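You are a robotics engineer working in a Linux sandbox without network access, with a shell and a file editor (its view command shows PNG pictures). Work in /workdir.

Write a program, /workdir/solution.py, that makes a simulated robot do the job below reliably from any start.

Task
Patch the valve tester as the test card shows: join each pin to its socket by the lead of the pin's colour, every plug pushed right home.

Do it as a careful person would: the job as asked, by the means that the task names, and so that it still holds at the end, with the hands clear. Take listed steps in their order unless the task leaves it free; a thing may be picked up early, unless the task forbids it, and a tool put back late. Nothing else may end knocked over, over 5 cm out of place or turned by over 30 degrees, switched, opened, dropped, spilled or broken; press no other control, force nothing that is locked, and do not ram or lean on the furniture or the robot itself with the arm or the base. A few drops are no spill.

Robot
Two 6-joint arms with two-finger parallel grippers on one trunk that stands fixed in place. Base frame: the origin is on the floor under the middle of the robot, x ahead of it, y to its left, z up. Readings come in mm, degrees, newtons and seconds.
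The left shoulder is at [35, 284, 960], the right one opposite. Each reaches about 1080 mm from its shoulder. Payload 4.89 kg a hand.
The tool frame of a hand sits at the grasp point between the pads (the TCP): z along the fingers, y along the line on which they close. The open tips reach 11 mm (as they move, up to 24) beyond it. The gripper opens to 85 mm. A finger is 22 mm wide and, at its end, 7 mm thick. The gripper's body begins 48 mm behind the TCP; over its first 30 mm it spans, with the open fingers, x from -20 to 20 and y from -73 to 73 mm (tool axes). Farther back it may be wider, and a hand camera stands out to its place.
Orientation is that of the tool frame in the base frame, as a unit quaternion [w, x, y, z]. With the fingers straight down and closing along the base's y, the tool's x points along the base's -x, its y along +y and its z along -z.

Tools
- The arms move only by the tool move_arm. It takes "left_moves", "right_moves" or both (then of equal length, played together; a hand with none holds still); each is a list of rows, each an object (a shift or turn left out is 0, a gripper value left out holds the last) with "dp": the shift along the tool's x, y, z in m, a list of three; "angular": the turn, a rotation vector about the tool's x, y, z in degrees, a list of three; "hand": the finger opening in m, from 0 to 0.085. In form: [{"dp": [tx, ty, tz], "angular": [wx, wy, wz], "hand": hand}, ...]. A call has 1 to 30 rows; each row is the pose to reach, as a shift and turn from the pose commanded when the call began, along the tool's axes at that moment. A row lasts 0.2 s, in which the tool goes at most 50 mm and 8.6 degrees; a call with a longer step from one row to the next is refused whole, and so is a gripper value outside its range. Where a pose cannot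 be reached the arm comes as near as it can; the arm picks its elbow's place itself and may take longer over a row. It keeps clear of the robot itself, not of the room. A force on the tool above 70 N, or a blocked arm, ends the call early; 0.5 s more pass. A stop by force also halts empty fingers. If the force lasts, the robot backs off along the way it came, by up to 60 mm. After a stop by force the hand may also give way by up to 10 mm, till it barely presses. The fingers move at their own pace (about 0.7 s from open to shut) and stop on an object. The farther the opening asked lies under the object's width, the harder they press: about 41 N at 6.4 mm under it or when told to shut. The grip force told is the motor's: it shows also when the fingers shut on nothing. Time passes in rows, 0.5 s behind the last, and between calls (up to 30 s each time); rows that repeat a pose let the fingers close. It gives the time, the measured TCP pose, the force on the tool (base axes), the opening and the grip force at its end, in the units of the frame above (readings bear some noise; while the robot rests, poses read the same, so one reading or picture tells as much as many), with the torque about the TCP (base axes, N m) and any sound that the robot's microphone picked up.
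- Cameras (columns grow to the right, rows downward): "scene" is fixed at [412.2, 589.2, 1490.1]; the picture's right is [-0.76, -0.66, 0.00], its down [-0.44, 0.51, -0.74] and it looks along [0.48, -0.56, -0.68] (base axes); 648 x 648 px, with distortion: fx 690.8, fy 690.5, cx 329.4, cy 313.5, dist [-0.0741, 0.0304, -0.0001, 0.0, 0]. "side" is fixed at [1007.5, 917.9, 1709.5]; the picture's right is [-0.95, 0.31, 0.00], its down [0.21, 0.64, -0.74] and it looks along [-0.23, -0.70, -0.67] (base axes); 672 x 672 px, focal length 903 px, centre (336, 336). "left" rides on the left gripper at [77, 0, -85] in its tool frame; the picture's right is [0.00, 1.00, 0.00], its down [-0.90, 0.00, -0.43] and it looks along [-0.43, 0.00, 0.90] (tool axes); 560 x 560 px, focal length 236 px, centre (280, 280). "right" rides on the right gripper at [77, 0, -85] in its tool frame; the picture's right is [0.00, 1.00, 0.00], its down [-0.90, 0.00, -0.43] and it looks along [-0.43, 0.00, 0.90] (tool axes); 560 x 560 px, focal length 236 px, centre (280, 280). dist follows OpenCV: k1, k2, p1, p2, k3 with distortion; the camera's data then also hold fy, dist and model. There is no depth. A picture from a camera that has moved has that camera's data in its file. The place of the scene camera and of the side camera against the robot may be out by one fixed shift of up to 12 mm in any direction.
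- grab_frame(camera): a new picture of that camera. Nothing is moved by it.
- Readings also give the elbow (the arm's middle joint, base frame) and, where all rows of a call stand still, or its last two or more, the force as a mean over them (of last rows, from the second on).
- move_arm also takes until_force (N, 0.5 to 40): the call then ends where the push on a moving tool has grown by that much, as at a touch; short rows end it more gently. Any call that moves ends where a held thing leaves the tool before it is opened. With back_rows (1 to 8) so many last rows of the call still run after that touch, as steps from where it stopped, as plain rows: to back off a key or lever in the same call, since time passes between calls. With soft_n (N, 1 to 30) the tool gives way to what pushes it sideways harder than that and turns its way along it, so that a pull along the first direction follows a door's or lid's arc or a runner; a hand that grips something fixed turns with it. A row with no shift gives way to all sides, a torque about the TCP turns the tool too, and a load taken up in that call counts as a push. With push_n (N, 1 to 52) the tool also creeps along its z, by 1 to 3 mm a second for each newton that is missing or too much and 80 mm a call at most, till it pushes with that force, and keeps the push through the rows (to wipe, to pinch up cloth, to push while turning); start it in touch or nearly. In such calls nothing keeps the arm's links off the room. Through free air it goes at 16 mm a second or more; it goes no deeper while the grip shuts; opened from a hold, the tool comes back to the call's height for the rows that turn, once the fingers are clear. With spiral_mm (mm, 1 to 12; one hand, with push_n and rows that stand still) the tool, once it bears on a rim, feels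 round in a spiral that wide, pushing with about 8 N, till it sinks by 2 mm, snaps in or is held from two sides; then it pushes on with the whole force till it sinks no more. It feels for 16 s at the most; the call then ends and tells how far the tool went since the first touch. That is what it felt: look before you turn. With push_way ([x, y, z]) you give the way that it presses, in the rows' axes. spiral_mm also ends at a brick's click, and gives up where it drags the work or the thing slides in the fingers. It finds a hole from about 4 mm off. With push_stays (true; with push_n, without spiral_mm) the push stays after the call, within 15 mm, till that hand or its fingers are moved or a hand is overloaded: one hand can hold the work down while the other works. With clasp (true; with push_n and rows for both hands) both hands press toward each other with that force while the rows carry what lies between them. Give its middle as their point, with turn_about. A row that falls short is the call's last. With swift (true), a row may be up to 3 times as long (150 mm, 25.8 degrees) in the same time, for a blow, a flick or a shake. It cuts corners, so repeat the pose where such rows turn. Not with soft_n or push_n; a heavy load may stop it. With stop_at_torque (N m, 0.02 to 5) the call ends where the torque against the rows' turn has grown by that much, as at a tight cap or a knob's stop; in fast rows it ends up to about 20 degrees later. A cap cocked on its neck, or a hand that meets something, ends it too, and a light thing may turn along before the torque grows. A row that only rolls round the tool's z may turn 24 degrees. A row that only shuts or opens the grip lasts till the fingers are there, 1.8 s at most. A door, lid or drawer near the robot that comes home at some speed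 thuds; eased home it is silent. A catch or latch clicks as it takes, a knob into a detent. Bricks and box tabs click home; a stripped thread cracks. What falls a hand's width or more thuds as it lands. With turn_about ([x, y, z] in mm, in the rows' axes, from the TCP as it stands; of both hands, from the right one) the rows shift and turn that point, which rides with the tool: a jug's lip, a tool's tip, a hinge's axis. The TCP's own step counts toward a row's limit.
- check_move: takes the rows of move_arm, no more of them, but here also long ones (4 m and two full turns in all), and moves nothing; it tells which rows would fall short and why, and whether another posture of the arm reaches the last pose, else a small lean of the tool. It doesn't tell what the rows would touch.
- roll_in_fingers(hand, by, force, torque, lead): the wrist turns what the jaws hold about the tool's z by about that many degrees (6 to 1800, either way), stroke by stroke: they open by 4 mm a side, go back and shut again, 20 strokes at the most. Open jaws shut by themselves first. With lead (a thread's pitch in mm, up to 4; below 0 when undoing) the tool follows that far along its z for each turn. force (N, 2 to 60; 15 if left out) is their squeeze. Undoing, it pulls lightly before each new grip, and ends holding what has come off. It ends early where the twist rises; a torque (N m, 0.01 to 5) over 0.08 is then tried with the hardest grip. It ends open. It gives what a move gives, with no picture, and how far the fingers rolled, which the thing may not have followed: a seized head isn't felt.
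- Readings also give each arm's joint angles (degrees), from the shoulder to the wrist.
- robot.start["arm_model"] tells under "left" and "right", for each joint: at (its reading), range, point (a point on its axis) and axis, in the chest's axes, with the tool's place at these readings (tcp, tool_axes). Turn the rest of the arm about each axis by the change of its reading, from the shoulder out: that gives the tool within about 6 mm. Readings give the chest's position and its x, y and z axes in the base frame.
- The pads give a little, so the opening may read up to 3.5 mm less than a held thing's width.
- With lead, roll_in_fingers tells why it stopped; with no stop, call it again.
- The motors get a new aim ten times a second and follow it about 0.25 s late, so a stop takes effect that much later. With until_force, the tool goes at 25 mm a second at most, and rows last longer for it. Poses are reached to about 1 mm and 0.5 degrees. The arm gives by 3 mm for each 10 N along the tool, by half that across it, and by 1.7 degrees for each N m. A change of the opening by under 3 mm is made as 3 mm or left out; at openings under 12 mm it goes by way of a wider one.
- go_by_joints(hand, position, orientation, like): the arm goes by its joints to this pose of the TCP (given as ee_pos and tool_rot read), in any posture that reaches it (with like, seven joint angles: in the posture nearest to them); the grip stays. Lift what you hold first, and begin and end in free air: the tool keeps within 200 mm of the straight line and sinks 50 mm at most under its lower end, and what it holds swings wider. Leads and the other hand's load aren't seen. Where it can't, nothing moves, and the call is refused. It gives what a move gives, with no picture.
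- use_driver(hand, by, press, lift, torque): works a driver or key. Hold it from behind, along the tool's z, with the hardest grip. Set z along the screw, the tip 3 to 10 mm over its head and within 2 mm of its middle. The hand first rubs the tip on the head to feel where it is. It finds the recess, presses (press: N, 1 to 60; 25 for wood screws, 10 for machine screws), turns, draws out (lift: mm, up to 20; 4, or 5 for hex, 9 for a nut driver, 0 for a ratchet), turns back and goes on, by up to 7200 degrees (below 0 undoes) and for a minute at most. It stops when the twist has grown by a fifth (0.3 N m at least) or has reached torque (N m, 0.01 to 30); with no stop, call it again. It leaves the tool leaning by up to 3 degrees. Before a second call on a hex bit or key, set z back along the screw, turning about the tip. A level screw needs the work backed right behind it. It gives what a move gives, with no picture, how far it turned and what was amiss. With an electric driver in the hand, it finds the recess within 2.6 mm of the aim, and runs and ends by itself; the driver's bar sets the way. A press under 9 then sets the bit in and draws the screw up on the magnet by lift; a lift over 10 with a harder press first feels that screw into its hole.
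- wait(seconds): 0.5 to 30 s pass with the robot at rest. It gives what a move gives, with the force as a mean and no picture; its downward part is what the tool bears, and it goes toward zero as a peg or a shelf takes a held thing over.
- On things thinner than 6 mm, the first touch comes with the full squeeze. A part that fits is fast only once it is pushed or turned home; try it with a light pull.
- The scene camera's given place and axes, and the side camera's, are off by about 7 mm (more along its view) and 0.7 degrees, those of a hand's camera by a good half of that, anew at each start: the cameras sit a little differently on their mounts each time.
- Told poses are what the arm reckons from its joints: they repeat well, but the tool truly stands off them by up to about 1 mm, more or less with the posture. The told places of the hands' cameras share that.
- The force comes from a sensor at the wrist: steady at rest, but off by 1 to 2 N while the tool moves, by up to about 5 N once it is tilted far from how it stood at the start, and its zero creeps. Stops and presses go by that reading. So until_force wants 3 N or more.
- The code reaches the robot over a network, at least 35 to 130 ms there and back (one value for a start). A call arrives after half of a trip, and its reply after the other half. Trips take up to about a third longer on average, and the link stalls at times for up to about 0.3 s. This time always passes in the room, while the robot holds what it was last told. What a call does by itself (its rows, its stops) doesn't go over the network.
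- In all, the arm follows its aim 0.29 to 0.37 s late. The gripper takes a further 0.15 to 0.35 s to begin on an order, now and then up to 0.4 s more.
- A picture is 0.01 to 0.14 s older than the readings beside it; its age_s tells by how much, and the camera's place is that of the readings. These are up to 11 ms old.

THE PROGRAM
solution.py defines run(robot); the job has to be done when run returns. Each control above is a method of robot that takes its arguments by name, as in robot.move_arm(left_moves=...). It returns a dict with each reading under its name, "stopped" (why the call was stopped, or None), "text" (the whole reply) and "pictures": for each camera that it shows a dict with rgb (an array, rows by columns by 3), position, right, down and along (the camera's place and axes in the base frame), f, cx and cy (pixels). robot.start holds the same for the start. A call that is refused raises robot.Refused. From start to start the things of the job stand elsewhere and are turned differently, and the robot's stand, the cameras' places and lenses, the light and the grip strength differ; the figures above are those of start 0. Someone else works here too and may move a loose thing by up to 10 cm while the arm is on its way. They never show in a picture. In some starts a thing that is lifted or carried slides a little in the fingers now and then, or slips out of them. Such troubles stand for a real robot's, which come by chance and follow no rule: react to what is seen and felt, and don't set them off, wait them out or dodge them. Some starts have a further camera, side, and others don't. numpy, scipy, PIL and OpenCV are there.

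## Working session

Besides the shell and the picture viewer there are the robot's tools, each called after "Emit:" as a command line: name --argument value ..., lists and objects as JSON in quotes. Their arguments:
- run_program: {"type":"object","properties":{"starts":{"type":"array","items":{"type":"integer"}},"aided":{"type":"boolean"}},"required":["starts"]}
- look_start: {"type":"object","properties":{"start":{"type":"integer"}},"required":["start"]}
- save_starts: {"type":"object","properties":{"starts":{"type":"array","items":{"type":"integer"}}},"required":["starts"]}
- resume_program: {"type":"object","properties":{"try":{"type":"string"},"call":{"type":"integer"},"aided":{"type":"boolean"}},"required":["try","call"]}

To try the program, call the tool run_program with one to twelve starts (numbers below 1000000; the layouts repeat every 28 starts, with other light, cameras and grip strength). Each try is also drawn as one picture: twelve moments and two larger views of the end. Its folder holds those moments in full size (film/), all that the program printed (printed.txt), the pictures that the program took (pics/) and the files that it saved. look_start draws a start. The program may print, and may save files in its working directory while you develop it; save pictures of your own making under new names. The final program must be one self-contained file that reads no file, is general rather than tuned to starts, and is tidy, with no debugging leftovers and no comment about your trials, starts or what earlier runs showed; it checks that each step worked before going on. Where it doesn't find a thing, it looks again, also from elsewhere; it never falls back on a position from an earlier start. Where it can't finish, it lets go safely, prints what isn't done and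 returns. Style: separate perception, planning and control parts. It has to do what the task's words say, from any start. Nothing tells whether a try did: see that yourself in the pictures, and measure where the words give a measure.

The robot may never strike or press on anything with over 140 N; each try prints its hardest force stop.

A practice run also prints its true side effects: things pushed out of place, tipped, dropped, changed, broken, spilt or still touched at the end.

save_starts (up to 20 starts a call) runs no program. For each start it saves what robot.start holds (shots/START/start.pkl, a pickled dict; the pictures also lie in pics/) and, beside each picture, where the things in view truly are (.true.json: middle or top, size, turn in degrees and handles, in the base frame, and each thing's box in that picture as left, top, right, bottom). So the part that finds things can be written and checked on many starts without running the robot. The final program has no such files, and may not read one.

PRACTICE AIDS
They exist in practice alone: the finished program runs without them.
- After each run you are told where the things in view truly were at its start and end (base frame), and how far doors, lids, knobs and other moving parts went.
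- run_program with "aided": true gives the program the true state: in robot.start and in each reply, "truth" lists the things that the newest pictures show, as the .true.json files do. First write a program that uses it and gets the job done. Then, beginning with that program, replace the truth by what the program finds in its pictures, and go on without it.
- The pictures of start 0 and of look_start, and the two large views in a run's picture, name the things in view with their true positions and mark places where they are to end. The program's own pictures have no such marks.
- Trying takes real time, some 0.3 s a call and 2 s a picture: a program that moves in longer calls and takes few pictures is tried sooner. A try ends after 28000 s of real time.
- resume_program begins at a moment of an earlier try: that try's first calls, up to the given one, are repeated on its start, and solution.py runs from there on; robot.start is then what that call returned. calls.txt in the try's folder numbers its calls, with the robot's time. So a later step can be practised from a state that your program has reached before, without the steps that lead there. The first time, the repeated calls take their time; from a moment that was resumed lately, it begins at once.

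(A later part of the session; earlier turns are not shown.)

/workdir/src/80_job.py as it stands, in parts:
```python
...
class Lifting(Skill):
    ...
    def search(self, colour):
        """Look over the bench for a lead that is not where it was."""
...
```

Emit:
run_program --starts '[41,42,44,45,46,48,50,55,51,52,54,29]' --aided true

```text
start 41: the program ran to its end; ended at 1426 s after 627 calls; force stops 0; side effects: none; picture: runs/016_start41/film.png
truly, at the start (base frame, mm): brown test lead middle [657.0, 301.0, 743.0]; brown test plug middle [637.0, 216.0, 746.0], turned -2.0 degrees; brown test plug middle [671.0, 215.0, 746.0], turned -2.0 degrees; red test lead middle [815.0, -332.0, 743.0]; red test plug middle [798.0, -247.0, 746.0], turned 0.0 degrees; red test plug middle [832.0, -247.0, 746.0], turned 0.0 degrees; orange test lead middle [880.0, 303.0, 743.0]; orange test plug middle [865.0, 217.0, 746.0], turned 1.0 degrees; orange test plug middle [899.0, 218.0, 746.0], turned 1.0 degrees; yellow test lead middle [651.0, -194.0, 743.0]; yellow test plug middle [661.0, -108.0, 746.0], turned -18.0 degrees; yellow test plug middle [694.0, -118.0, 746.0], turned -18.0 degrees; green test lead middle [697.0, 166.0, 743.0]; green test plug middle [649.0, 94.0, 746.0], turned -23.0 degrees; green test plug middle [680.0, 81.0, 746.0], turned -23.0 degrees; blue test lead middle [985.0, -334.0, 743.0]
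truly, at the end (base frame, mm): brown test lead middle [771.0, 60.0, 879.0]; brown test plug middle [826.0, 44.0, 811.0], turned 145.0 degrees; brown test plug middle [762.0, 101.0, 792.0], turned -162.0 degrees; red test lead middle [761.0, 83.0, 876.0]; red test plug middle [820.0, 77.0, 811.0], turned -108.0 degrees; red test plug middle [768.0, 68.0, 792.0], turned 65.0 degrees; orange test lead middle [763.0, 71.0, 879.0]; orange test plug middle [774.0, 34.0, 792.0], turned -102.0 degrees; orange test plug middle [814.0, 111.0, 811.0], turned 109.0 degrees; yellow test lead middle [813.0, -36.0, 872.0]; yellow test plug middle [849.0, -90.0, 811.0], turned 103.0 degrees; yellow test plug middle [780.0, 1.0, 792.0], turned 23.0 degrees; green test lead middle [802.0, -70.0, 878.0]; green test plug middle [786.0, -32.0, 792.0], turned -132.0 degrees; green test plug middle [855.0, -124.0, 811.0], turned -95.0 degrees; blue test lead middle [802.0, -88.0, 845.0]
All nine leads are patched.

start 42: the program ran to its end; ended at 1440 s after 631 calls; force stops 0; side effects: none; picture: runs/016_start42/film.png
truly, at the start (base frame, mm): brown test lead middle [654.0, 247.0, 743.0]; brown test plug middle [655.0, 159.0, 746.0], turned 12.0 degrees; brown test plug middle [688.0, 166.0, 746.0], turned 12.0 degrees; red test lead middle [815.0, -432.0, 743.0]; red test plug middle [798.0, -346.0, 746.0], turned 0.0 degrees; red test plug middle [832.0, -346.0, 746.0], turned 0.0 degrees; orange test lead middle [879.0, 192.0, 743.0]; orange test plug middle [865.0, 106.0, 746.0], turned 2.0 degrees; orange test plug middle [899.0, 107.0, 746.0], turned 2.0 degrees; yellow test lead middle [660.0, -339.0, 743.0]; yellow test plug middle [641.0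, -254.0, 746.0], turned 1.0 degrees; yellow test plug middle [675.0, -254.0, 746.0], turned 1.0 degrees; green test lead middle [713.0, 120.0, 743.0]; green test plug middle [653.0, 57.0, 746.0], turned -33.0 degrees; green test plug middle [682.0, 39.0, 746.0], turned -33.0 degrees; blue test lead middle [882.0, -470.0, 743.0]
truly, at the end (base frame, mm): brown test lead middle [785.0, -30.0, 878.0]; brown test plug middle [835.0, -58.0, 811.0], turned 146.0 degrees; brown test plug middle [787.0, 13.0, 792.0], turned -176.0 degrees; red test lead middle [794.0, -46.0, 873.0]; red test plug middle [785.0, -21.0, 792.0], turned 17.0 degrees; red test plug middle [837.0, -24.0, 811.0], turned -70.0 degrees; orange test lead middle [797.0, -31.0, 882.0]; orange test plug middle [839.0, 10.0, 811.0], turned 151.0 degrees; orange test plug middle [782.0, -55.0, 792.0], turned -177.0 degrees; yellow test lead middle [800.0, -133.0, 876.0]; yellow test plug middle [826.0, -194.0, 811.0], turned 85.0 degrees; yellow test plug middle [780.0, -89.0, 792.0], turned 11.0 degrees; green test lead middle [768.0, -178.0, 873.0]; green test plug middle [824.0, -228.0, 811.0], turned -46.0 degrees; green test plug middle [778.0, -123.0, 792.0], turned -169.0 degrees; blue test lead middle [783.0, -183.0, 844.0]
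All nine leads are patched.

start 44: the program ran to its end; ended at 1461 s after 638 calls; force stops 0; side effects: none; picture: runs/016_start44/film.png
truly, at the start (base frame, mm): brown test lead middle [680.0, 319.0, 743.0]; brown test plug middle [657.0, 235.0, 746.0], turned -4.0 degrees; brown test plug middle [691.0, 232.0, 746.0], turned -4.0 degrees; red test lead middle [809.0, -329.0, 743.0]; red test plug middle [798.0, -243.0, 746.0], turned -4.0 degrees; red test plug middle [832.0, -245.0, 746.0], turned -4.0 degrees; orange test lead middle [887.0, 287.0, 743.0]; orange test plug middle [868.0, 202.0, 746.0], turned -1.0 degrees; orange test plug middle [902.0, 202.0, 746.0], turned -1.0 degrees; yellow test lead middle [641.0, -226.0, 743.0]; yellow test plug middle [624.0, -140.0, 746.0], turned 0.0 degrees; yellow test plug middle [658.0, -140.0, 746.0], turned 0.0 degrees; green test lead middle [744.0, 292.0, 743.0]; green test plug middle [727.0, 206.0, 746.0], turned 0.0 degrees; green test plug middle [761.0, 206.0, 746.0], turned 0.0 degrees; blue test lead middle [917.0, -346.0, 743.0]
truly, at the end (base frame, mm): brown test lead middle [730.0, 66.0, 879.0]; brown test plug middle [784.0, 46.0, 811.0], turned 140.0 degrees; brown test plug middle [726.0, 109.0, 792.0], turned -169.0 degrees; red test lead middle [742.0, 51.0, 873.0]; red test plug middle [729.0, 75.0, 792.0], turned 31.0 degrees; red test plug middle [781.0, 80.0, 811.0], turned -64.0 degrees; orange test lead middle [744.0, 66.0, 881.0]; orange test plug middle [778.0, 114.0, 811.0], turned 145.0 degrees; orange test plug middle [732.0, 41.0, 792.0], turned -171.0 degrees; yellow test lead middle [768.0, -31.0, 868.0]; yellow test plug middle [796.0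, -90.0, 811.0], turned 97.0 degrees; yellow test plug middle [735.0, 7.0, 792.0], turned 17.0 degrees; green test lead middle [734.0, -84.0, 871.0]; green test plug middle [799.0, -124.0, 811.0], turned -38.0 degrees; green test plug middle [737.0, -26.0, 792.0], turned -179.0 degrees; blue test lead middle [751.0, -90.0, 850.0]
All nine leads are patched.

start 45: the program ran to its end; ended at 1403 s after 629 calls; force stops 0; side effects: none; picture: runs/016_start45/film.png
truly, at the start (base frame, mm): brown test lead middle [660.0, 173.0, 743.0]; brown test plug middle [646.0, 87.0, 746.0], turned 2.0 degrees; brown test plug middle [680.0, 88.0, 746.0], turned 2.0 degrees; red test lead middle [808.0, -383.0, 743.0]; red test plug middle [800.0, -297.0, 746.0], turned -6.0 degrees; red test plug middle [833.0, -300.0, 746.0], turned -6.0 degrees; orange test lead middle [882.0, 242.0, 743.0]; orange test plug middle [865.0, 156.0, 746.0], turned 0.0 degrees; orange test plug middle [899.0, 156.0, 746.0], turned 0.0 degrees; yellow test lead middle [642.0, -376.0, 743.0]; yellow test plug middle [646.0, -289.0, 746.0], turned -14.0 degrees; yellow test plug middle [679.0, -297.0, 746.0], turned -14.0 degrees; green test lead middle [723.0, 249.0, 743.0]; green test plug middle [714.0, 162.0, 746.0], turned 5.0 degrees; green test plug middle [748.0, 165.0, 746.0], turned 5.0 degrees; blue test lead middle [1006.0, -352.0, 743.0]
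truly, at the end (base frame, mm): brown test lead middle [764.0, 38.0, 879.0]; brown test plug middle [815.0, 11.0, 811.0], turned 158.0 degrees; brown test plug middle [762.0, 79.0, 792.0], turned -175.0 degrees; red test lead middle [773.0, 20.0, 874.0]; red test plug middle [762.0, 45.0, 792.0], turned 16.0 degrees; red test plug middle [815.0, 45.0, 811.0], turned -64.0 degrees; orange test lead middle [776.0, 35.0, 881.0]; orange test plug middle [815.0, 79.0, 811.0], turned 162.0 degrees; orange test plug middle [763.0, 11.0, 792.0], turned -176.0 degrees; yellow test lead middle [793.0, -67.0, 871.0]; yellow test plug middle [816.0, -125.0, 811.0], turned 87.0 degrees; yellow test plug middle [763.0, -23.0, 792.0], turned 16.0 degrees; green test lead middle [778.0, -100.0, 878.0]; green test plug middle [763.0, -57.0, 792.0], turned -121.0 degrees; green test plug middle [816.0, -159.0, 811.0], turned -105.0 degrees; blue test lead middle [772.0, -120.0, 854.0]
All nine leads are patched.

start 46: the program ran to its end; ended at 1405 s after 630 calls; force stops 0; side effects: none; picture: runs/016_start46/film.png
truly, at the start (base frame, mm): brown test lead middle [659.0, 132.0, 743.0]; brown test plug middle [629.0, 50.0, 746.0], turned -9.0 degrees; brown test plug middle [663.0, 45.0, 746.0], turned -9.0 degrees; red test lead middle [822.0, -429.0, 743.0]; red test plug middle [799.0, -345.0, 746.0], turned 4.0 degrees; red test plug middle [833.0, -343.0, 746.0], turned 4.0 degrees; orange test lead middle [879.0, 206.0, 743.0]; orange test plug middle [865.0, 120.0, 746.0], turned 2.0 degrees; orange test plug middle [899.0, 121.0, 746.0], turned 2.0 degrees; yellow test lead middle [688.0, -488.0, 743.0]; yellow test plug middle [656.0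, -407.0, 746.0], turned 10.0 degrees; yellow test plug middle [689.0, -401.0, 746.0], turned 10.0 degrees; green test lead middle [732.0, 235.0, 743.0]; green test plug middle [718.0, 149.0, 746.0], turned 2.0 degrees; green test plug middle [752.0, 150.0, 746.0], turned 2.0 degrees; blue test lead middle [945.0, -437.0, 743.0]
truly, at the end (base frame, mm): brown test lead middle [728.0, -37.0, 877.0]; brown test plug middle [786.0, -53.0, 811.0], turned 117.0 degrees; brown test plug middle [725.0, 9.0, 792.0], turned -169.0 degrees; red test lead middle [742.0, -48.0, 874.0]; red test plug middle [729.0, -25.0, 792.0], turned 24.0 degrees; red test plug middle [782.0, -19.0, 811.0], turned -58.0 degrees; orange test lead middle [743.0, -37.0, 880.0]; orange test plug middle [778.0, 15.0, 811.0], turned 119.0 degrees; orange test plug middle [733.0, -59.0, 792.0], turned -175.0 degrees; yellow test lead middle [763.0, -133.0, 877.0]; yellow test plug middle [801.0, -188.0, 811.0], turned 90.0 degrees; yellow test plug middle [737.0, -93.0, 792.0], turned 23.0 degrees; green test lead middle [757.0, -167.0, 878.0]; green test plug middle [741.0, -126.0, 792.0], turned -166.0 degrees; green test plug middle [805.0, -221.0, 811.0], turned -97.0 degrees; blue test lead middle [753.0, -189.0, 843.0]
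All nine leads are patched.

start 48: the program ran to its end; ended at 1436 s after 628 calls; force stops 0; side effects: none; picture: runs/016_start48/film.png
truly, at the start (base frame, mm): brown test lead middle [632.0, 84.0, 743.0]; brown test plug middle [632.0, -3.0, 746.0], turned 11.0 degrees; brown test plug middle [665.0, 4.0, 746.0], turned 11.0 degrees; red test lead middle [815.0, -432.0, 743.0]; red test plug middle [798.0, -347.0, 746.0], turned 0.0 degrees; red test plug middle [832.0, -347.0, 746.0], turned 0.0 degrees; orange test lead middle [882.0, 192.0, 743.0]; orange test plug middle [865.0, 106.0, 746.0], turned 0.0 degrees; orange test plug middle [899.0, 106.0, 746.0], turned 0.0 degrees; yellow test lead middle [640.0, -447.0, 743.0]; yellow test plug middle [640.0, -360.0, 746.0], turned -11.0 degrees; yellow test plug middle [673.0, -367.0, 746.0], turned -11.0 degrees; green test lead middle [734.0, 229.0, 743.0]; green test plug middle [711.0, 144.0, 746.0], turned -4.0 degrees; green test plug middle [745.0, 142.0, 746.0], turned -4.0 degrees; blue test lead middle [914.0, -441.0, 743.0]
truly, at the end (base frame, mm): brown test lead middle [751.0, -42.0, 877.0]; brown test plug middle [807.0, -58.0, 811.0], turned 139.0 degrees; brown test plug middle [746.0, 3.0, 792.0], turned -167.0 degrees; red test lead middle [763.0, -55.0, 873.0]; red test plug middle [750.0, -31.0, 792.0], turned 24.0 degrees; red test plug middle [803.0, -24.0, 812.0], turned -61.0 degrees; orange test lead middle [765.0, -41.0, 881.0]; orange test plug middle [798.0, 9.0, 811.0], turned 143.0 degrees; orange test plug middle [755.0, -65.0, 792.0], turned -175.0 degrees; yellow test lead middle [761.0, -152.0, 876.0]; yellow test plug middle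 [759.0, -98.0, 792.0], turned -34.0 degrees; yellow test plug middle [824.0, -193.0, 811.0], turned 133.0 degrees; green test lead middle [764.0, -188.0, 874.0]; green test plug middle [828.0, -227.0, 811.0], turned -37.0 degrees; green test plug middle [763.0, -132.0, 792.0], turned 179.0 degrees; blue test lead middle [778.0, -195.0, 846.0]
All nine leads are patched.

start 50: the program ran to its end; ended at 1439 s after 626 calls; force stops 0; side effects: none; picture: runs/016_start50/film.png
truly, at the start (base frame, mm): brown test lead middle [652.0, 177.0, 743.0]; brown test plug middle [635.0, 91.0, 746.0], turned 0.0 degrees; brown test plug middle [669.0, 91.0, 746.0], turned 0.0 degrees; red test lead middle [821.0, -463.0, 743.0]; red test plug middle [801.0, -378.0, 746.0], turned 2.0 degrees; red test plug middle [835.0, -377.0, 746.0], turned 2.0 degrees; orange test lead middle [884.0, 222.0, 743.0]; orange test plug middle [863.0, 137.0, 746.0], turned -2.0 degrees; orange test plug middle [897.0, 136.0, 746.0], turned -2.0 degrees; yellow test lead middle [683.0, -490.0, 743.0]; yellow test plug middle [655.0, -407.0, 746.0], turned 7.0 degrees; yellow test plug middle [689.0, -403.0, 746.0], turned 7.0 degrees; green test lead middle [725.0, 198.0, 743.0]; green test plug middle [711.0, 112.0, 746.0], turned 3.0 degrees; green test plug middle [745.0, 113.0, 746.0], turned 3.0 degrees; blue test lead middle [911.0, -457.0, 743.0]
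truly, at the end (base frame, mm): brown test lead middle [752.0, 10.0, 848.0]; brown test plug middle [738.0, 20.0, 792.0], turned -108.0 degrees; brown test plug middle [787.0, -51.0, 811.0], turned 72.0 degrees; red test lead middle [745.0, -39.0, 874.0]; red test plug middle [736.0, -14.0, 792.0], turned 13.0 degrees; red test plug middle [789.0, -17.0, 811.0], turned -67.0 degrees; orange test lead middle [748.0, -27.0, 880.0]; orange test plug middle [791.0, 17.0, 811.0], turned 110.0 degrees; orange test plug middle [735.0, -48.0, 792.0], turned 176.0 degrees; yellow test lead middle [758.0, -127.0, 873.0]; yellow test plug middle [781.0, -187.0, 811.0], turned 79.0 degrees; yellow test plug middle [733.0, -82.0, 792.0], turned 14.0 degrees; green test lead middle [723.0, -171.0, 875.0]; green test plug middle [779.0, -221.0, 811.0], turned -45.0 degrees; green test plug middle [732.0, -116.0, 792.0], turned 148.0 degrees; blue test lead middle [734.0, -179.0, 844.0]
All nine leads are patched.

start 55: the program ran to its end; ended at 2300 s after 1195 calls; force stops 0; side effects: none; picture: runs/016_start55/film.png
truly, at the start (base frame, mm): brown test lead middle [697.0, 161.0, 743.0]; brown test plug middle [687.0, 74.0, 746.0], turned 4.0 degrees; brown test plug middle [721.0, 77.0, 746.0], turned 4.0 degrees; red test lead middle [869.0, -491.0, 743.0]; red test plug middle [847.0, -407.0, 746.0], turned 4.0 degrees; red test plug middle [881.0, -404.0, 746.0], turned 4.0 degrees; orange test lead middle [932.0, 142.0, 743.0]; orange test plug middle [915.0, 56.0, 746.0], turned 0.0 degrees; orange test plug middle [949.0, 56.0, 746.0], turned 0.0 degrees; yellow test lead middle [684.0, -394.0, 743.0]; yellow test plug middle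 [701.0, -309.0, 746.0], turned -23.0 degrees; yellow test plug middle [733.0, -322.0, 746.0], turned -23.0 degrees; green test lead middle [776.0, 175.0, 743.0]; green test plug middle [764.0, 89.0, 746.0], turned 4.0 degrees; green test plug middle [798.0, 91.0, 746.0], turned 4.0 degrees; blue test lead middle [933.0, -500.0, 743.0]
truly, at the end (base frame, mm): brown test lead middle [822.0, -90.0, 879.0]; brown test plug middle [876.0, -110.0, 811.0], turned 164.0 degrees; brown test plug middle [815.0, -49.0, 792.0], turned -164.0 degrees; red test lead middle [834.0, -106.0, 873.0]; red test plug middle [820.0, -83.0, 792.0], turned 22.0 degrees; red test plug middle [872.0, -76.0, 811.0], turned -60.0 degrees; orange test lead middle [835.0, -91.0, 881.0]; orange test plug middle [868.0, -42.0, 811.0], turned 167.0 degrees; orange test plug middle [824.0, -117.0, 792.0], turned -163.0 degrees; yellow test lead middle [829.0, -210.0, 873.0]; yellow test plug middle [829.0, -150.0, 792.0], turned -32.0 degrees; yellow test plug middle [894.0, -245.0, 811.0], turned 131.0 degrees; green test lead middle [833.0, -241.0, 871.0]; green test plug middle [899.0, -278.0, 811.0], turned -34.0 degrees; green test plug middle [833.0, -184.0, 792.0], turned -151.0 degrees; blue test lead middle [848.0, -247.0, 854.0]
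white lead: the plug cannot reach its socket as held
white lead: the plug cannot reach its socket as held
white lead: the plug cannot reach its socket as held
white lead: the plug cannot reach its socket as held
white lead: the plug cannot reach its socket as held
white lead: the plug cannot reach its socket as held
white lead: the plug cannot reach its socket as held
white lead: the plug cannot reach its socket as held
white lead: the plug cannot reach its socket as held
white lead: the plug cannot reach its socket as held
white lead: the plug cannot reach its socket as held
white lead: the plug cannot reach its socket as held
white lead: the plug cannot reach its socket as held
white lead: the plug cannot reach its socket as held
white lead: the plug cannot reach its socket as held
white lead: the plug cannot reach its socket as held
white lead: the plug cannot reach its socket as held
white lead: the plug cannot reach its socket as held
white lead: the plug cannot reach its socket as held
white lead: the plug cannot reach its socket as held
white lead: the plug cannot reach its socket as held
white lead: the plug cannot reach its socket as held
white lead: the plug cannot reach its socket as held
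white lead: the plug cannot reach its socket as held
white lead: the plug cannot reach its socket as held
white lead: the plug cannot reach its socket as held
white lead: the plug cannot reach its socket as held
white lead: the plug cannot reach its socket as held
white lead: the plug cannot reach its socket as held
white lead: the plug cannot reach its socket as held
Not patched: white.

start 51: the program ran to its end; ended at 1442 s after 623 calls; force stops 0; side effects: none; picture: runs/016_start51/film.png
truly, at the start (base frame, mm): brown test lead middle [641.0, 320.0, 743.0]; brown test plug middle [647.0, 233.0, 746.0], turned 15.0 degrees; brown test plug middle [680.0, 242.0, 746.0], turned 15.0 degrees; red test lead middle [814.0, -338.0, 743.0]; red test plug middle [796.0, -252.0, 746.0], turned 0.0 degrees; red test plug middle [830.0, -252.0, 746.0], turned 0.0 degrees; orange test lead middle [882.0, 292.0, 743.0]; orange test plug middle [865.0, 206.0, 746.0], turned 0.0 degrees; orange test plug middle [899.0, 206.0, 746.0], turned 0.0 degrees; yellow test lead middle [691.0, -383.0, 743.0]; yellow test plug middle [653.0, -304.0, 746.0], turned 14.0 degrees; yellow test plug middle [686.0, -295.0, 746.0], turned 14.0 degrees; green test lead middle [730.0, 319.0, 743.0]; green test plug middle [727.0, 232.0, 746.0], turned 9.0 degrees; green test plug middle [760.0, 237.0, 746.0], turned 9.0 degrees; blue test lead middle [936.0, -358.0, 743.0]
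truly, at the end (base frame, mm): brown test lead middle [772.0, 108.0, 845.0]; brown test plug middle [760.0, 127.0, 792.0], turned -112.0 degrees; brown test plug middle [804.0, 53.0, 811.0], turned 132.0 degrees; red test lead middle [763.0, 68.0, 874.0]; red test plug middle [756.0, 93.0, 792.0], turned 14.0 degrees; red test plug middle [808.0, 86.0, 811.0], turned -73.0 degrees; orange test lead middle [765.0, 86.0, 882.0]; orange test plug middle [812.0, 120.0, 811.0], turned 169.0 degrees; orange test plug middle [752.0, 59.0, 792.0], turned 170.0 degrees; yellow test lead middle [733.0, -32.0, 873.0]; yellow test plug middle [747.0, 26.0, 792.0], turned -43.0 degrees; yellow test plug middle [787.0, -82.0, 811.0], turned 110.0 degrees; green test lead middle [728.0, -63.0, 869.0]; green test plug middle [782.0, -116.0, 811.0], turned -47.0 degrees; green test plug middle [743.0, -8.0, 792.0], turned -151.0 degrees; blue test lead middle [742.0, -73.0, 853.0]
All nine leads are patched.

start 52: the program ran to its end; ended at 1433 s after 632 calls; force stops 0; side effects: none; picture: runs/016_start52/film.png
truly, at the start (base frame, mm): brown test lead middle [627.0, 297.0, 743.0]; brown test plug middle [642.0, 212.0, 746.0], turned 21.0 degrees; brown test plug middle [674.0, 224.0, 746.0], turned 21.0 degrees; red test lead middle [728.0, -221.0, 743.0]; red test plug middle [687.0, -146.0, 746.0], turned -3.0 degrees; red test plug middle [721.0, -147.0, 746.0], turned -3.0 degrees; orange test lead middle [876.0, 312.0, 743.0]; orange test plug middle [867.0, 226.0, 746.0], turned 5.0 degrees; orange test plug middle [900.0, 229.0, 746.0], turned 5.0 degrees; yellow test lead middle [690.0, -376.0, 743.0]; yellow test plug middle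 [651.0, -298.0, 746.0], turned 15.0 degrees; yellow test plug middle [684.0, -289.0, 746.0], turned 15.0 degrees; green test lead middle [753.0, 317.0, 743.0]; green test plug middle [729.0, 234.0, 746.0], turned -5.0 degrees; green test plug middle [762.0, 231.0, 746.0], turned -5.0 degrees; blue test lead middle [888.0, -363.0, 743.0]
truly, at the end (base frame, mm): brown test lead middle [804.0, 67.0, 881.0]; brown test plug middle [853.0, 35.0, 811.0], turned 171.0 degrees; brown test plug middle [798.0, 101.0, 792.0], turned -163.0 degrees; red test lead middle [819.0, 55.0, 875.0]; red test plug middle [799.0, 67.0, 792.0], turned 72.0 degrees; red test plug middle [852.0, 69.0, 811.0], turned -30.0 degrees; orange test lead middle [788.0, 73.0, 873.0]; orange test plug middle [801.0, 33.0, 792.0], turned -103.0 degrees; orange test plug middle [850.0, 103.0, 811.0], turned 141.0 degrees; yellow test lead middle [799.0, -64.0, 871.0]; yellow test plug middle [802.0, -1.0, 792.0], turned -63.0 degrees; yellow test plug middle [859.0, -101.0, 811.0], turned 137.0 degrees; green test lead middle [812.0, -79.0, 879.0]; green test plug middle [803.0, -35.0, 792.0], turned -107.0 degrees; green test plug middle [860.0, -135.0, 811.0], turned -106.0 degrees; blue test lead middle [812.0, -98.0, 855.0]
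All nine leads are patched.

start 54: the program ran to its end; ended at 1449 s after 629 calls; force stops 0; side effects: none; picture: runs/016_start54/film.png
truly, at the start (base frame, mm): brown test lead middle [670.0, 293.0, 743.0]; brown test plug middle [656.0, 207.0, 746.0], turned 2.0 degrees; brown test plug middle [690.0, 208.0, 746.0], turned 2.0 degrees; red test lead middle [814.0, -360.0, 743.0]; red test plug middle [799.0, -274.0, 746.0], turned -1.0 degrees; red test plug middle [833.0, -275.0, 746.0], turned -1.0 degrees; orange test lead middle [882.0, 292.0, 743.0]; orange test plug middle [865.0, 206.0, 746.0], turned 0.0 degrees; orange test plug middle [899.0, 206.0, 746.0], turned 0.0 degrees; yellow test lead middle [641.0, -365.0, 743.0]; yellow test plug middle [633.0, -278.0, 746.0], turned -7.0 degrees; yellow test plug middle [667.0, -282.0, 746.0], turned -6.0 degrees; green test lead middle [751.0, 293.0, 743.0]; green test plug middle [728.0, 209.0, 746.0], turned -4.0 degrees; green test plug middle [762.0, 206.0, 746.0], turned -4.0 degrees; blue test lead middle [881.0, -367.0, 743.0]
truly, at the end (base frame, mm): brown test lead middle [735.0, 61.0, 879.0]; brown test plug middle [789.0, 39.0, 811.0], turned 139.0 degrees; brown test plug middle [731.0, 103.0, 792.0], turned -169.0 degrees; red test lead middle [746.0, 46.0, 874.0]; red test plug middle [734.0, 70.0, 792.0], turned 29.0 degrees; red test plug middle [786.0, 73.0, 811.0], turned -63.0 degrees; orange test lead middle [747.0, 60.0, 881.0]; orange test plug middle [784.0, 107.0, 811.0], turned 142.0 degrees; orange test plug middle [736.0, 36.0, 792.0], turned 175.0 degrees; yellow test lead middle [770.0, -40.0, 872.0]; yellow test plug middle [798.0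, -96.0, 811.0], turned 87.0 degrees; yellow test plug middle [738.0, 2.0, 792.0], turned 34.0 degrees; green test lead middle [736.0, -90.0, 871.0]; green test plug middle [800.0, -130.0, 811.0], turned -39.0 degrees; green test plug middle [741.0, -32.0, 792.0], turned -180.0 degrees; blue test lead middle [753.0, -96.0, 853.0]
All nine leads are patched.

start 29: the program ran to its end; ended at 1481 s after 640 calls; force stops 0; side effects: none; picture: runs/016_start29/film.png
truly, at the start (base frame, mm): brown test lead middle [720.0, 199.0, 743.0]; brown test plug middle [683.0, 119.0, 746.0], turned -14.0 degrees; brown test plug middle [716.0, 111.0, 746.0], turned -14.0 degrees; red test lead middle [872.0, -358.0, 743.0]; red test plug middle [848.0, -274.0, 746.0], turned 5.0 degrees; red test plug middle [882.0, -271.0, 746.0], turned 5.0 degrees; orange test lead middle [932.0, 292.0, 743.0]; orange test plug middle [915.0, 206.0, 746.0], turned 0.0 degrees; orange test plug middle [949.0, 206.0, 746.0], turned 0.0 degrees; yellow test lead middle [699.0, -349.0, 743.0]; yellow test plug middle [682.0, -263.0, 746.0], turned 0.0 degrees; yellow test plug middle [716.0, -263.0, 746.0], turned 0.0 degrees; green test lead middle [807.0, 302.0, 743.0]; green test plug middle [771.0, 223.0, 746.0], turned -13.0 degrees; green test plug middle [804.0, 215.0, 746.0], turned -13.0 degrees; blue test lead middle [960.0, -344.0, 743.0]
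truly, at the end (base frame, mm): brown test lead middle [815.0, 92.0, 867.0]; brown test plug middle [858.0, 52.0, 811.0], turned -171.0 degrees; brown test plug middle [805.0, 119.0, 792.0], turned -170.0 degrees; red test lead middle [815.0, 60.0, 873.0]; red test plug middle [805.0, 85.0, 792.0], turned 32.0 degrees; red test plug middle [858.0, 86.0, 811.0], turned -86.0 degrees; orange test lead middle [815.0, 81.0, 882.0]; orange test plug middle [858.0, 120.0, 811.0], turned -174.0 degrees; orange test plug middle [806.0, 51.0, 792.0], turned -178.0 degrees; yellow test lead middle [837.0, -24.0, 868.0]; yellow test plug middle [860.0, -84.0, 811.0], turned 101.0 degrees; yellow test plug middle [806.0, 17.0, 792.0], turned -9.0 degrees; green test lead middle [819.0, -59.0, 878.0]; green test plug middle [807.0, -17.0, 792.0], turned -96.0 degrees; green test plug middle [860.0, -118.0, 811.0], turned -105.0 degrees; blue test lead middle [814.0, -81.0, 853.0]
All nine leads are patched.
```

```bash
cd /workdir; grep -h "^calibrated\|^room\|^card\|^order" runs/016_start55/log.txt | cut -c1-200; grep -h "^ways\|^slants" runs/016_start55/log.txt | tail -4; grep -h "^read\|^card" runs/016_*/log.txt | cut -c1-150; for f in runs/016_*/log.txt; do echo $f $(grep -c DAB $f) $(grep -c PUSH $f) $(grep -c SHED $f) $(grep -c "^hanging" $f) $(grep -c "^searched" $f) $(grep "^holes" $f | cut -c1-70|head -1); done
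```

```text
calibrated [ 836.6 -183.4  782.4] 7.58 {left: [-2.3 -1.4  2.5  0.1  0.2 -0. ], right: [-1.8 -1.8  0.7  0.4 -0.2 -0.1]} {left: 45, right: 72} 0.50
card [1045.2 -180.4  841.5] 0.94
card [1045.1 -179.6  841.5] 0.95
room [1045.1 -179.6  841.5] 0 652.00 -744.00
order [blue, purple, yellow, grey, brown, red, orange, green, white] set()
ways [left, [99.00, 0.00], [0.00, -8.00]]
ways [left, [99.00, 0.00], [0.00, -8.00]]
ways [left, [99.00, 0.00], [0.00, -8.00]]
ways [left, [99.00, 0.00], [0.00, -8.00]]
card [1046.3  -49.4  842.1] 0.95
read [2 1 0 6 7 5 4 3 8] [38.7 97.5 98.6 97.5 97.4 95.7 95.8 94.9 97.6] [11.4 25.7 26.7 27.4 27.4 11.4 27.4 32.2 37.9]
card [1045.5  -49.7  841.9] 0.96
read [2 1 0 6 7 5 4 3 8] [96.8 98.5 98.8 97.3 97.2 95.1 96.7 96.9 97.8] [ 28.7  28.6  30.3  24.9  24.9  28.7  28.6  30.3 100. ]
card [1008.2   55.2  842.6] 0.95
read [2 1 0 6 7 5 4 3 8] [98.  96.9 96.4 96.8 97.6 91.2 96.1 94.5 97. ] [ 14.6  27.1  27.3  21.7  21.7  14.6  27.1  27.3 100. ]
card [1002.9  -88.6  843.1] 0.97
read [2 1 0 6 7 5 4 3 8] [97.7 98.  98.  97.8 97.1 95.2 95.2 95.  96.1] [ 19.8  29.7  24.6  27.3  27.3  19.8  29.7  24.6 100. ]
card [1000.4  -70.9  840.5] 0.89
read [2 1 0 6 7 5 4 3 8] [97.2 97.6 96.8 97.1 96.1 93.3 95.1 95.1 96.7] [ 13.8  26.5  26.7  26.7  26.7  13.8  26.5  26.7 100. ]
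card [1007.3   -6.9  841.5] 0.96
read [2 1 0 6 7 5 4 3 8] [96.9 97.5 98.1 98.4 96.9 95.7 96.  96.2 95.9] [ 24.   28.3  29.9  28.8  28.8  24.   28.3  29.9 100. ]
card [ 989.8 -207.   841.8] 0.94
read [2 1 0 6 7 5 4 3 8] [97.8 97.6 95.5 96.3 96.5 93.4 96.5 95.  97.4] [ 14.3  26.7  22.9  25.8  25.8  14.3  26.7  22.9 100. ]
card [ 995.8 -191.9  841.2] 0.95
read [2 1 0 6 7 5 4 3 8] [97.4 97.  96.4 97.6 96.5 94.4 94.9 96.4 97.8] [ 19.8  30.8  24.7  25.2  25.2  19.8  30.8  24.7 100. ]
card [ 961.8 -165.4  841.4] 0.94
read [2 1 0 6 7 5 4 3 8] [97.8 95.8 96.9 97.8 97.  94.9 94.2 92.4 96.9] [ 18.7  24.2  17.3  22.   22.   18.7  24.2  17.3 100. ]
card [982.8 -51.1 842.3] 0.97
read [2 1 0 6 7 5 4 3 8] [97.8 97.  98.  97.  97.6 97.  96.2 96.1 95.9] [ 24.2  27.6  33.6  27.6  27.6  24.2  27.6  33.6 100. ]
card [1012.2  -60.3  842.4] 0.96
read [2 1 0 6 7 5 4 3 8] [97.4 95.6 96.1 97.7 96.1 93.2 95.8 94.8 96.2] [ 21.4  29.4  24.9  25.3  25.3  21.4  29.4  24.9 100. ]
card [962.3 -68.1 841.8] 0.96
read [2 1 0 6 7 5 4 3 8] [96.5 96.6 97.3 98.2 97.6 93.7 94.3 97.4 96.9] [ 22.5  25.9  31.3  26.2  26.2  22.5  25.9  31.3 100. ]
card [1045.2 -180.4  841.5] 0.94
read [2 1 0 6 7 5 4 3 8] [97.8 96.3 97.2 97.8 97.1 40.8 95.7 96.3 97.1] [12.4 26.  27.9 24.1 24.1 12.4 25.9 27.9 44.8]
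card [1045.1 -179.6  841.5] 0.95
read [2 1 0 6 7 5 4 3 8] [96.5 96.4 97.3 97.  97.6 96.3 97.1 97.1 96.9] [ 30.9  31.1  30.5  23.7  23.7  30.9  31.1  30.5 100. ]
runs/016_start29/log.txt 18 18 0 18 0 holes 0 [[0.40, white, [1, 8]], [0.42, brown, [0, 0]], [0.50, brown, [
runs/016_start41/log.txt 19 18 0 19 0 holes 0 [[0.48, red, [1, 1]], [0.50, brown, [0, 0]], [0.55, brown, [1,
runs/016_start42/log.txt 18 18 0 19 0 holes 0 [[0.33, yellow, [1, 6]], [0.43, brown, [0, 0]], [0.44, orange,
runs/016_start44/log.txt 18 18 0 19 0 holes 0 [[0.52, brown, [0, 0]], [0.53, brown, [1, 2]], [0.57, purple,
runs/016_start45/log.txt 18 19 0 18 0 holes 0 [[0.49, brown, [0, 0]], [0.52, white, [1, 8]], [0.57, brown, [
runs/016_start46/log.txt 18 19 0 18 0 holes 0 [[0.52, brown, [0, 0]], [0.61, purple, [1, 4]], [0.63, brown,
runs/016_start48/log.txt 20 19 0 18 0 holes 0 [[0.56, brown, [0, 0]], [0.57, brown, [1, 2]], [0.58, white, [
runs/016_start50/log.txt 18 18 0 18 0 holes 0 [[0.44, brown, [0, 0]], [0.47, brown, [1, 2]], [0.60, red, [0,
runs/016_start51/log.txt 18 18 0 18 0 holes 0 [[0.44, brown, [1, 2]], [0.47, brown, [0, 0]], [0.48, white, [
runs/016_start52/log.txt 19 18 0 19 0 holes 0 [[0.46, brown, [0, 0]], [0.50, brown, [1, 2]], [0.51, white, [
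runs/016_start54/log.txt 18 18 0 18 0 holes 0 [[0.49, brown, [0, 0]], [0.50, white, [1, 8]], [0.55, grey, [1
runs/016_start55/log.txt 16 16 0 49 0 holes 0 [[0.50, brown, [0, 0]], [0.54, brown, [1, 2]], [0.58, orange,
```

```bash
cd /workdir && cat > t43.py <<'E'
import re,glob,sys,numpy as np
np.set_printoptions(precision=1,suppress=True)
A=lambda s:np.array(s.split(),float)
for run in sys.argv[1:]:
    L=open(run+'/log.txt').read(); line=[l for l in L.split('\n') if l.startswith('leads')][-1]; out=[]
    for blk in L.split('===== ')[1:]:
        c=blk.split('\n')[0]; k=re.search(c+r': \[\[\S+, \[([^\]]*)\], \S+\], \[\S+, \[([^\]]*)\]',line)
        ps=[A(m) for m in re.findall(r'pick \w+ Plug\(mid \[([^\]]*)\]',blk)]
        if not k: out.append(c+' not in survey')
        elif ps:
            d=max(min(np.linalg.norm(p-A(k.group(i))) for i in (1,2)) for p in ps)
            if d>6: out.append('%s moved %.0f'%(c,d))
        for a,sa,b,sb in re.findall(r'before \S+ \[([^\]]*)\] (\S+)\ntouch \[[^\]]*\] \d+ \[([^\]]*)\] (\S+)',blk):
            d=np.linalg.norm(A(a)-A(b))
            if d>3.5 or abs(float(sa)-float(sb))>3: out.append('%s slid %s %.0f'%(c,A(b)-A(a),float(sb)-float(sa)))
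        for m in re.findall(r'\ntester \[([^\]]*)\]',blk):
            if np.linalg.norm(A(m))>3: out.append('%s tester %s'%(c,A(m)))
        out+=[c+' SB '+m[:50] for m in re.findall(r'SETBACK \w+ (.*)',blk)][:4]
    print(run[5:],out)
E
python t43.py runs/016_* | cut -c1-400; ls runs/015_start19 | grep -v "^s[0-9]"
```

```text
016_start29 []
016_start41 []
016_start42 []
016_start44 []
016_start45 ['blue slid [-3.1  0.2  3.8] -5']
016_start46 []
016_start48 []
016_start50 []
016_start51 []
016_start52 []
016_start54 []
016_start55 ['white SB the plug cannot reach its socket as held', 'white SB the plug cannot reach its socket as held', 'white SB the plug cannot reach its socket as held', 'white SB the plug cannot reach its socket as held', 'white moved 115', 'white SB the plug cannot reach its socket as held', 'white SB the plug cannot reach its socket as held', 'white SB the plug cannot reach its socket as held
calls.txt
film
film.png
log.txt
pics
printed.txt
solution.py
survey.pkl
```

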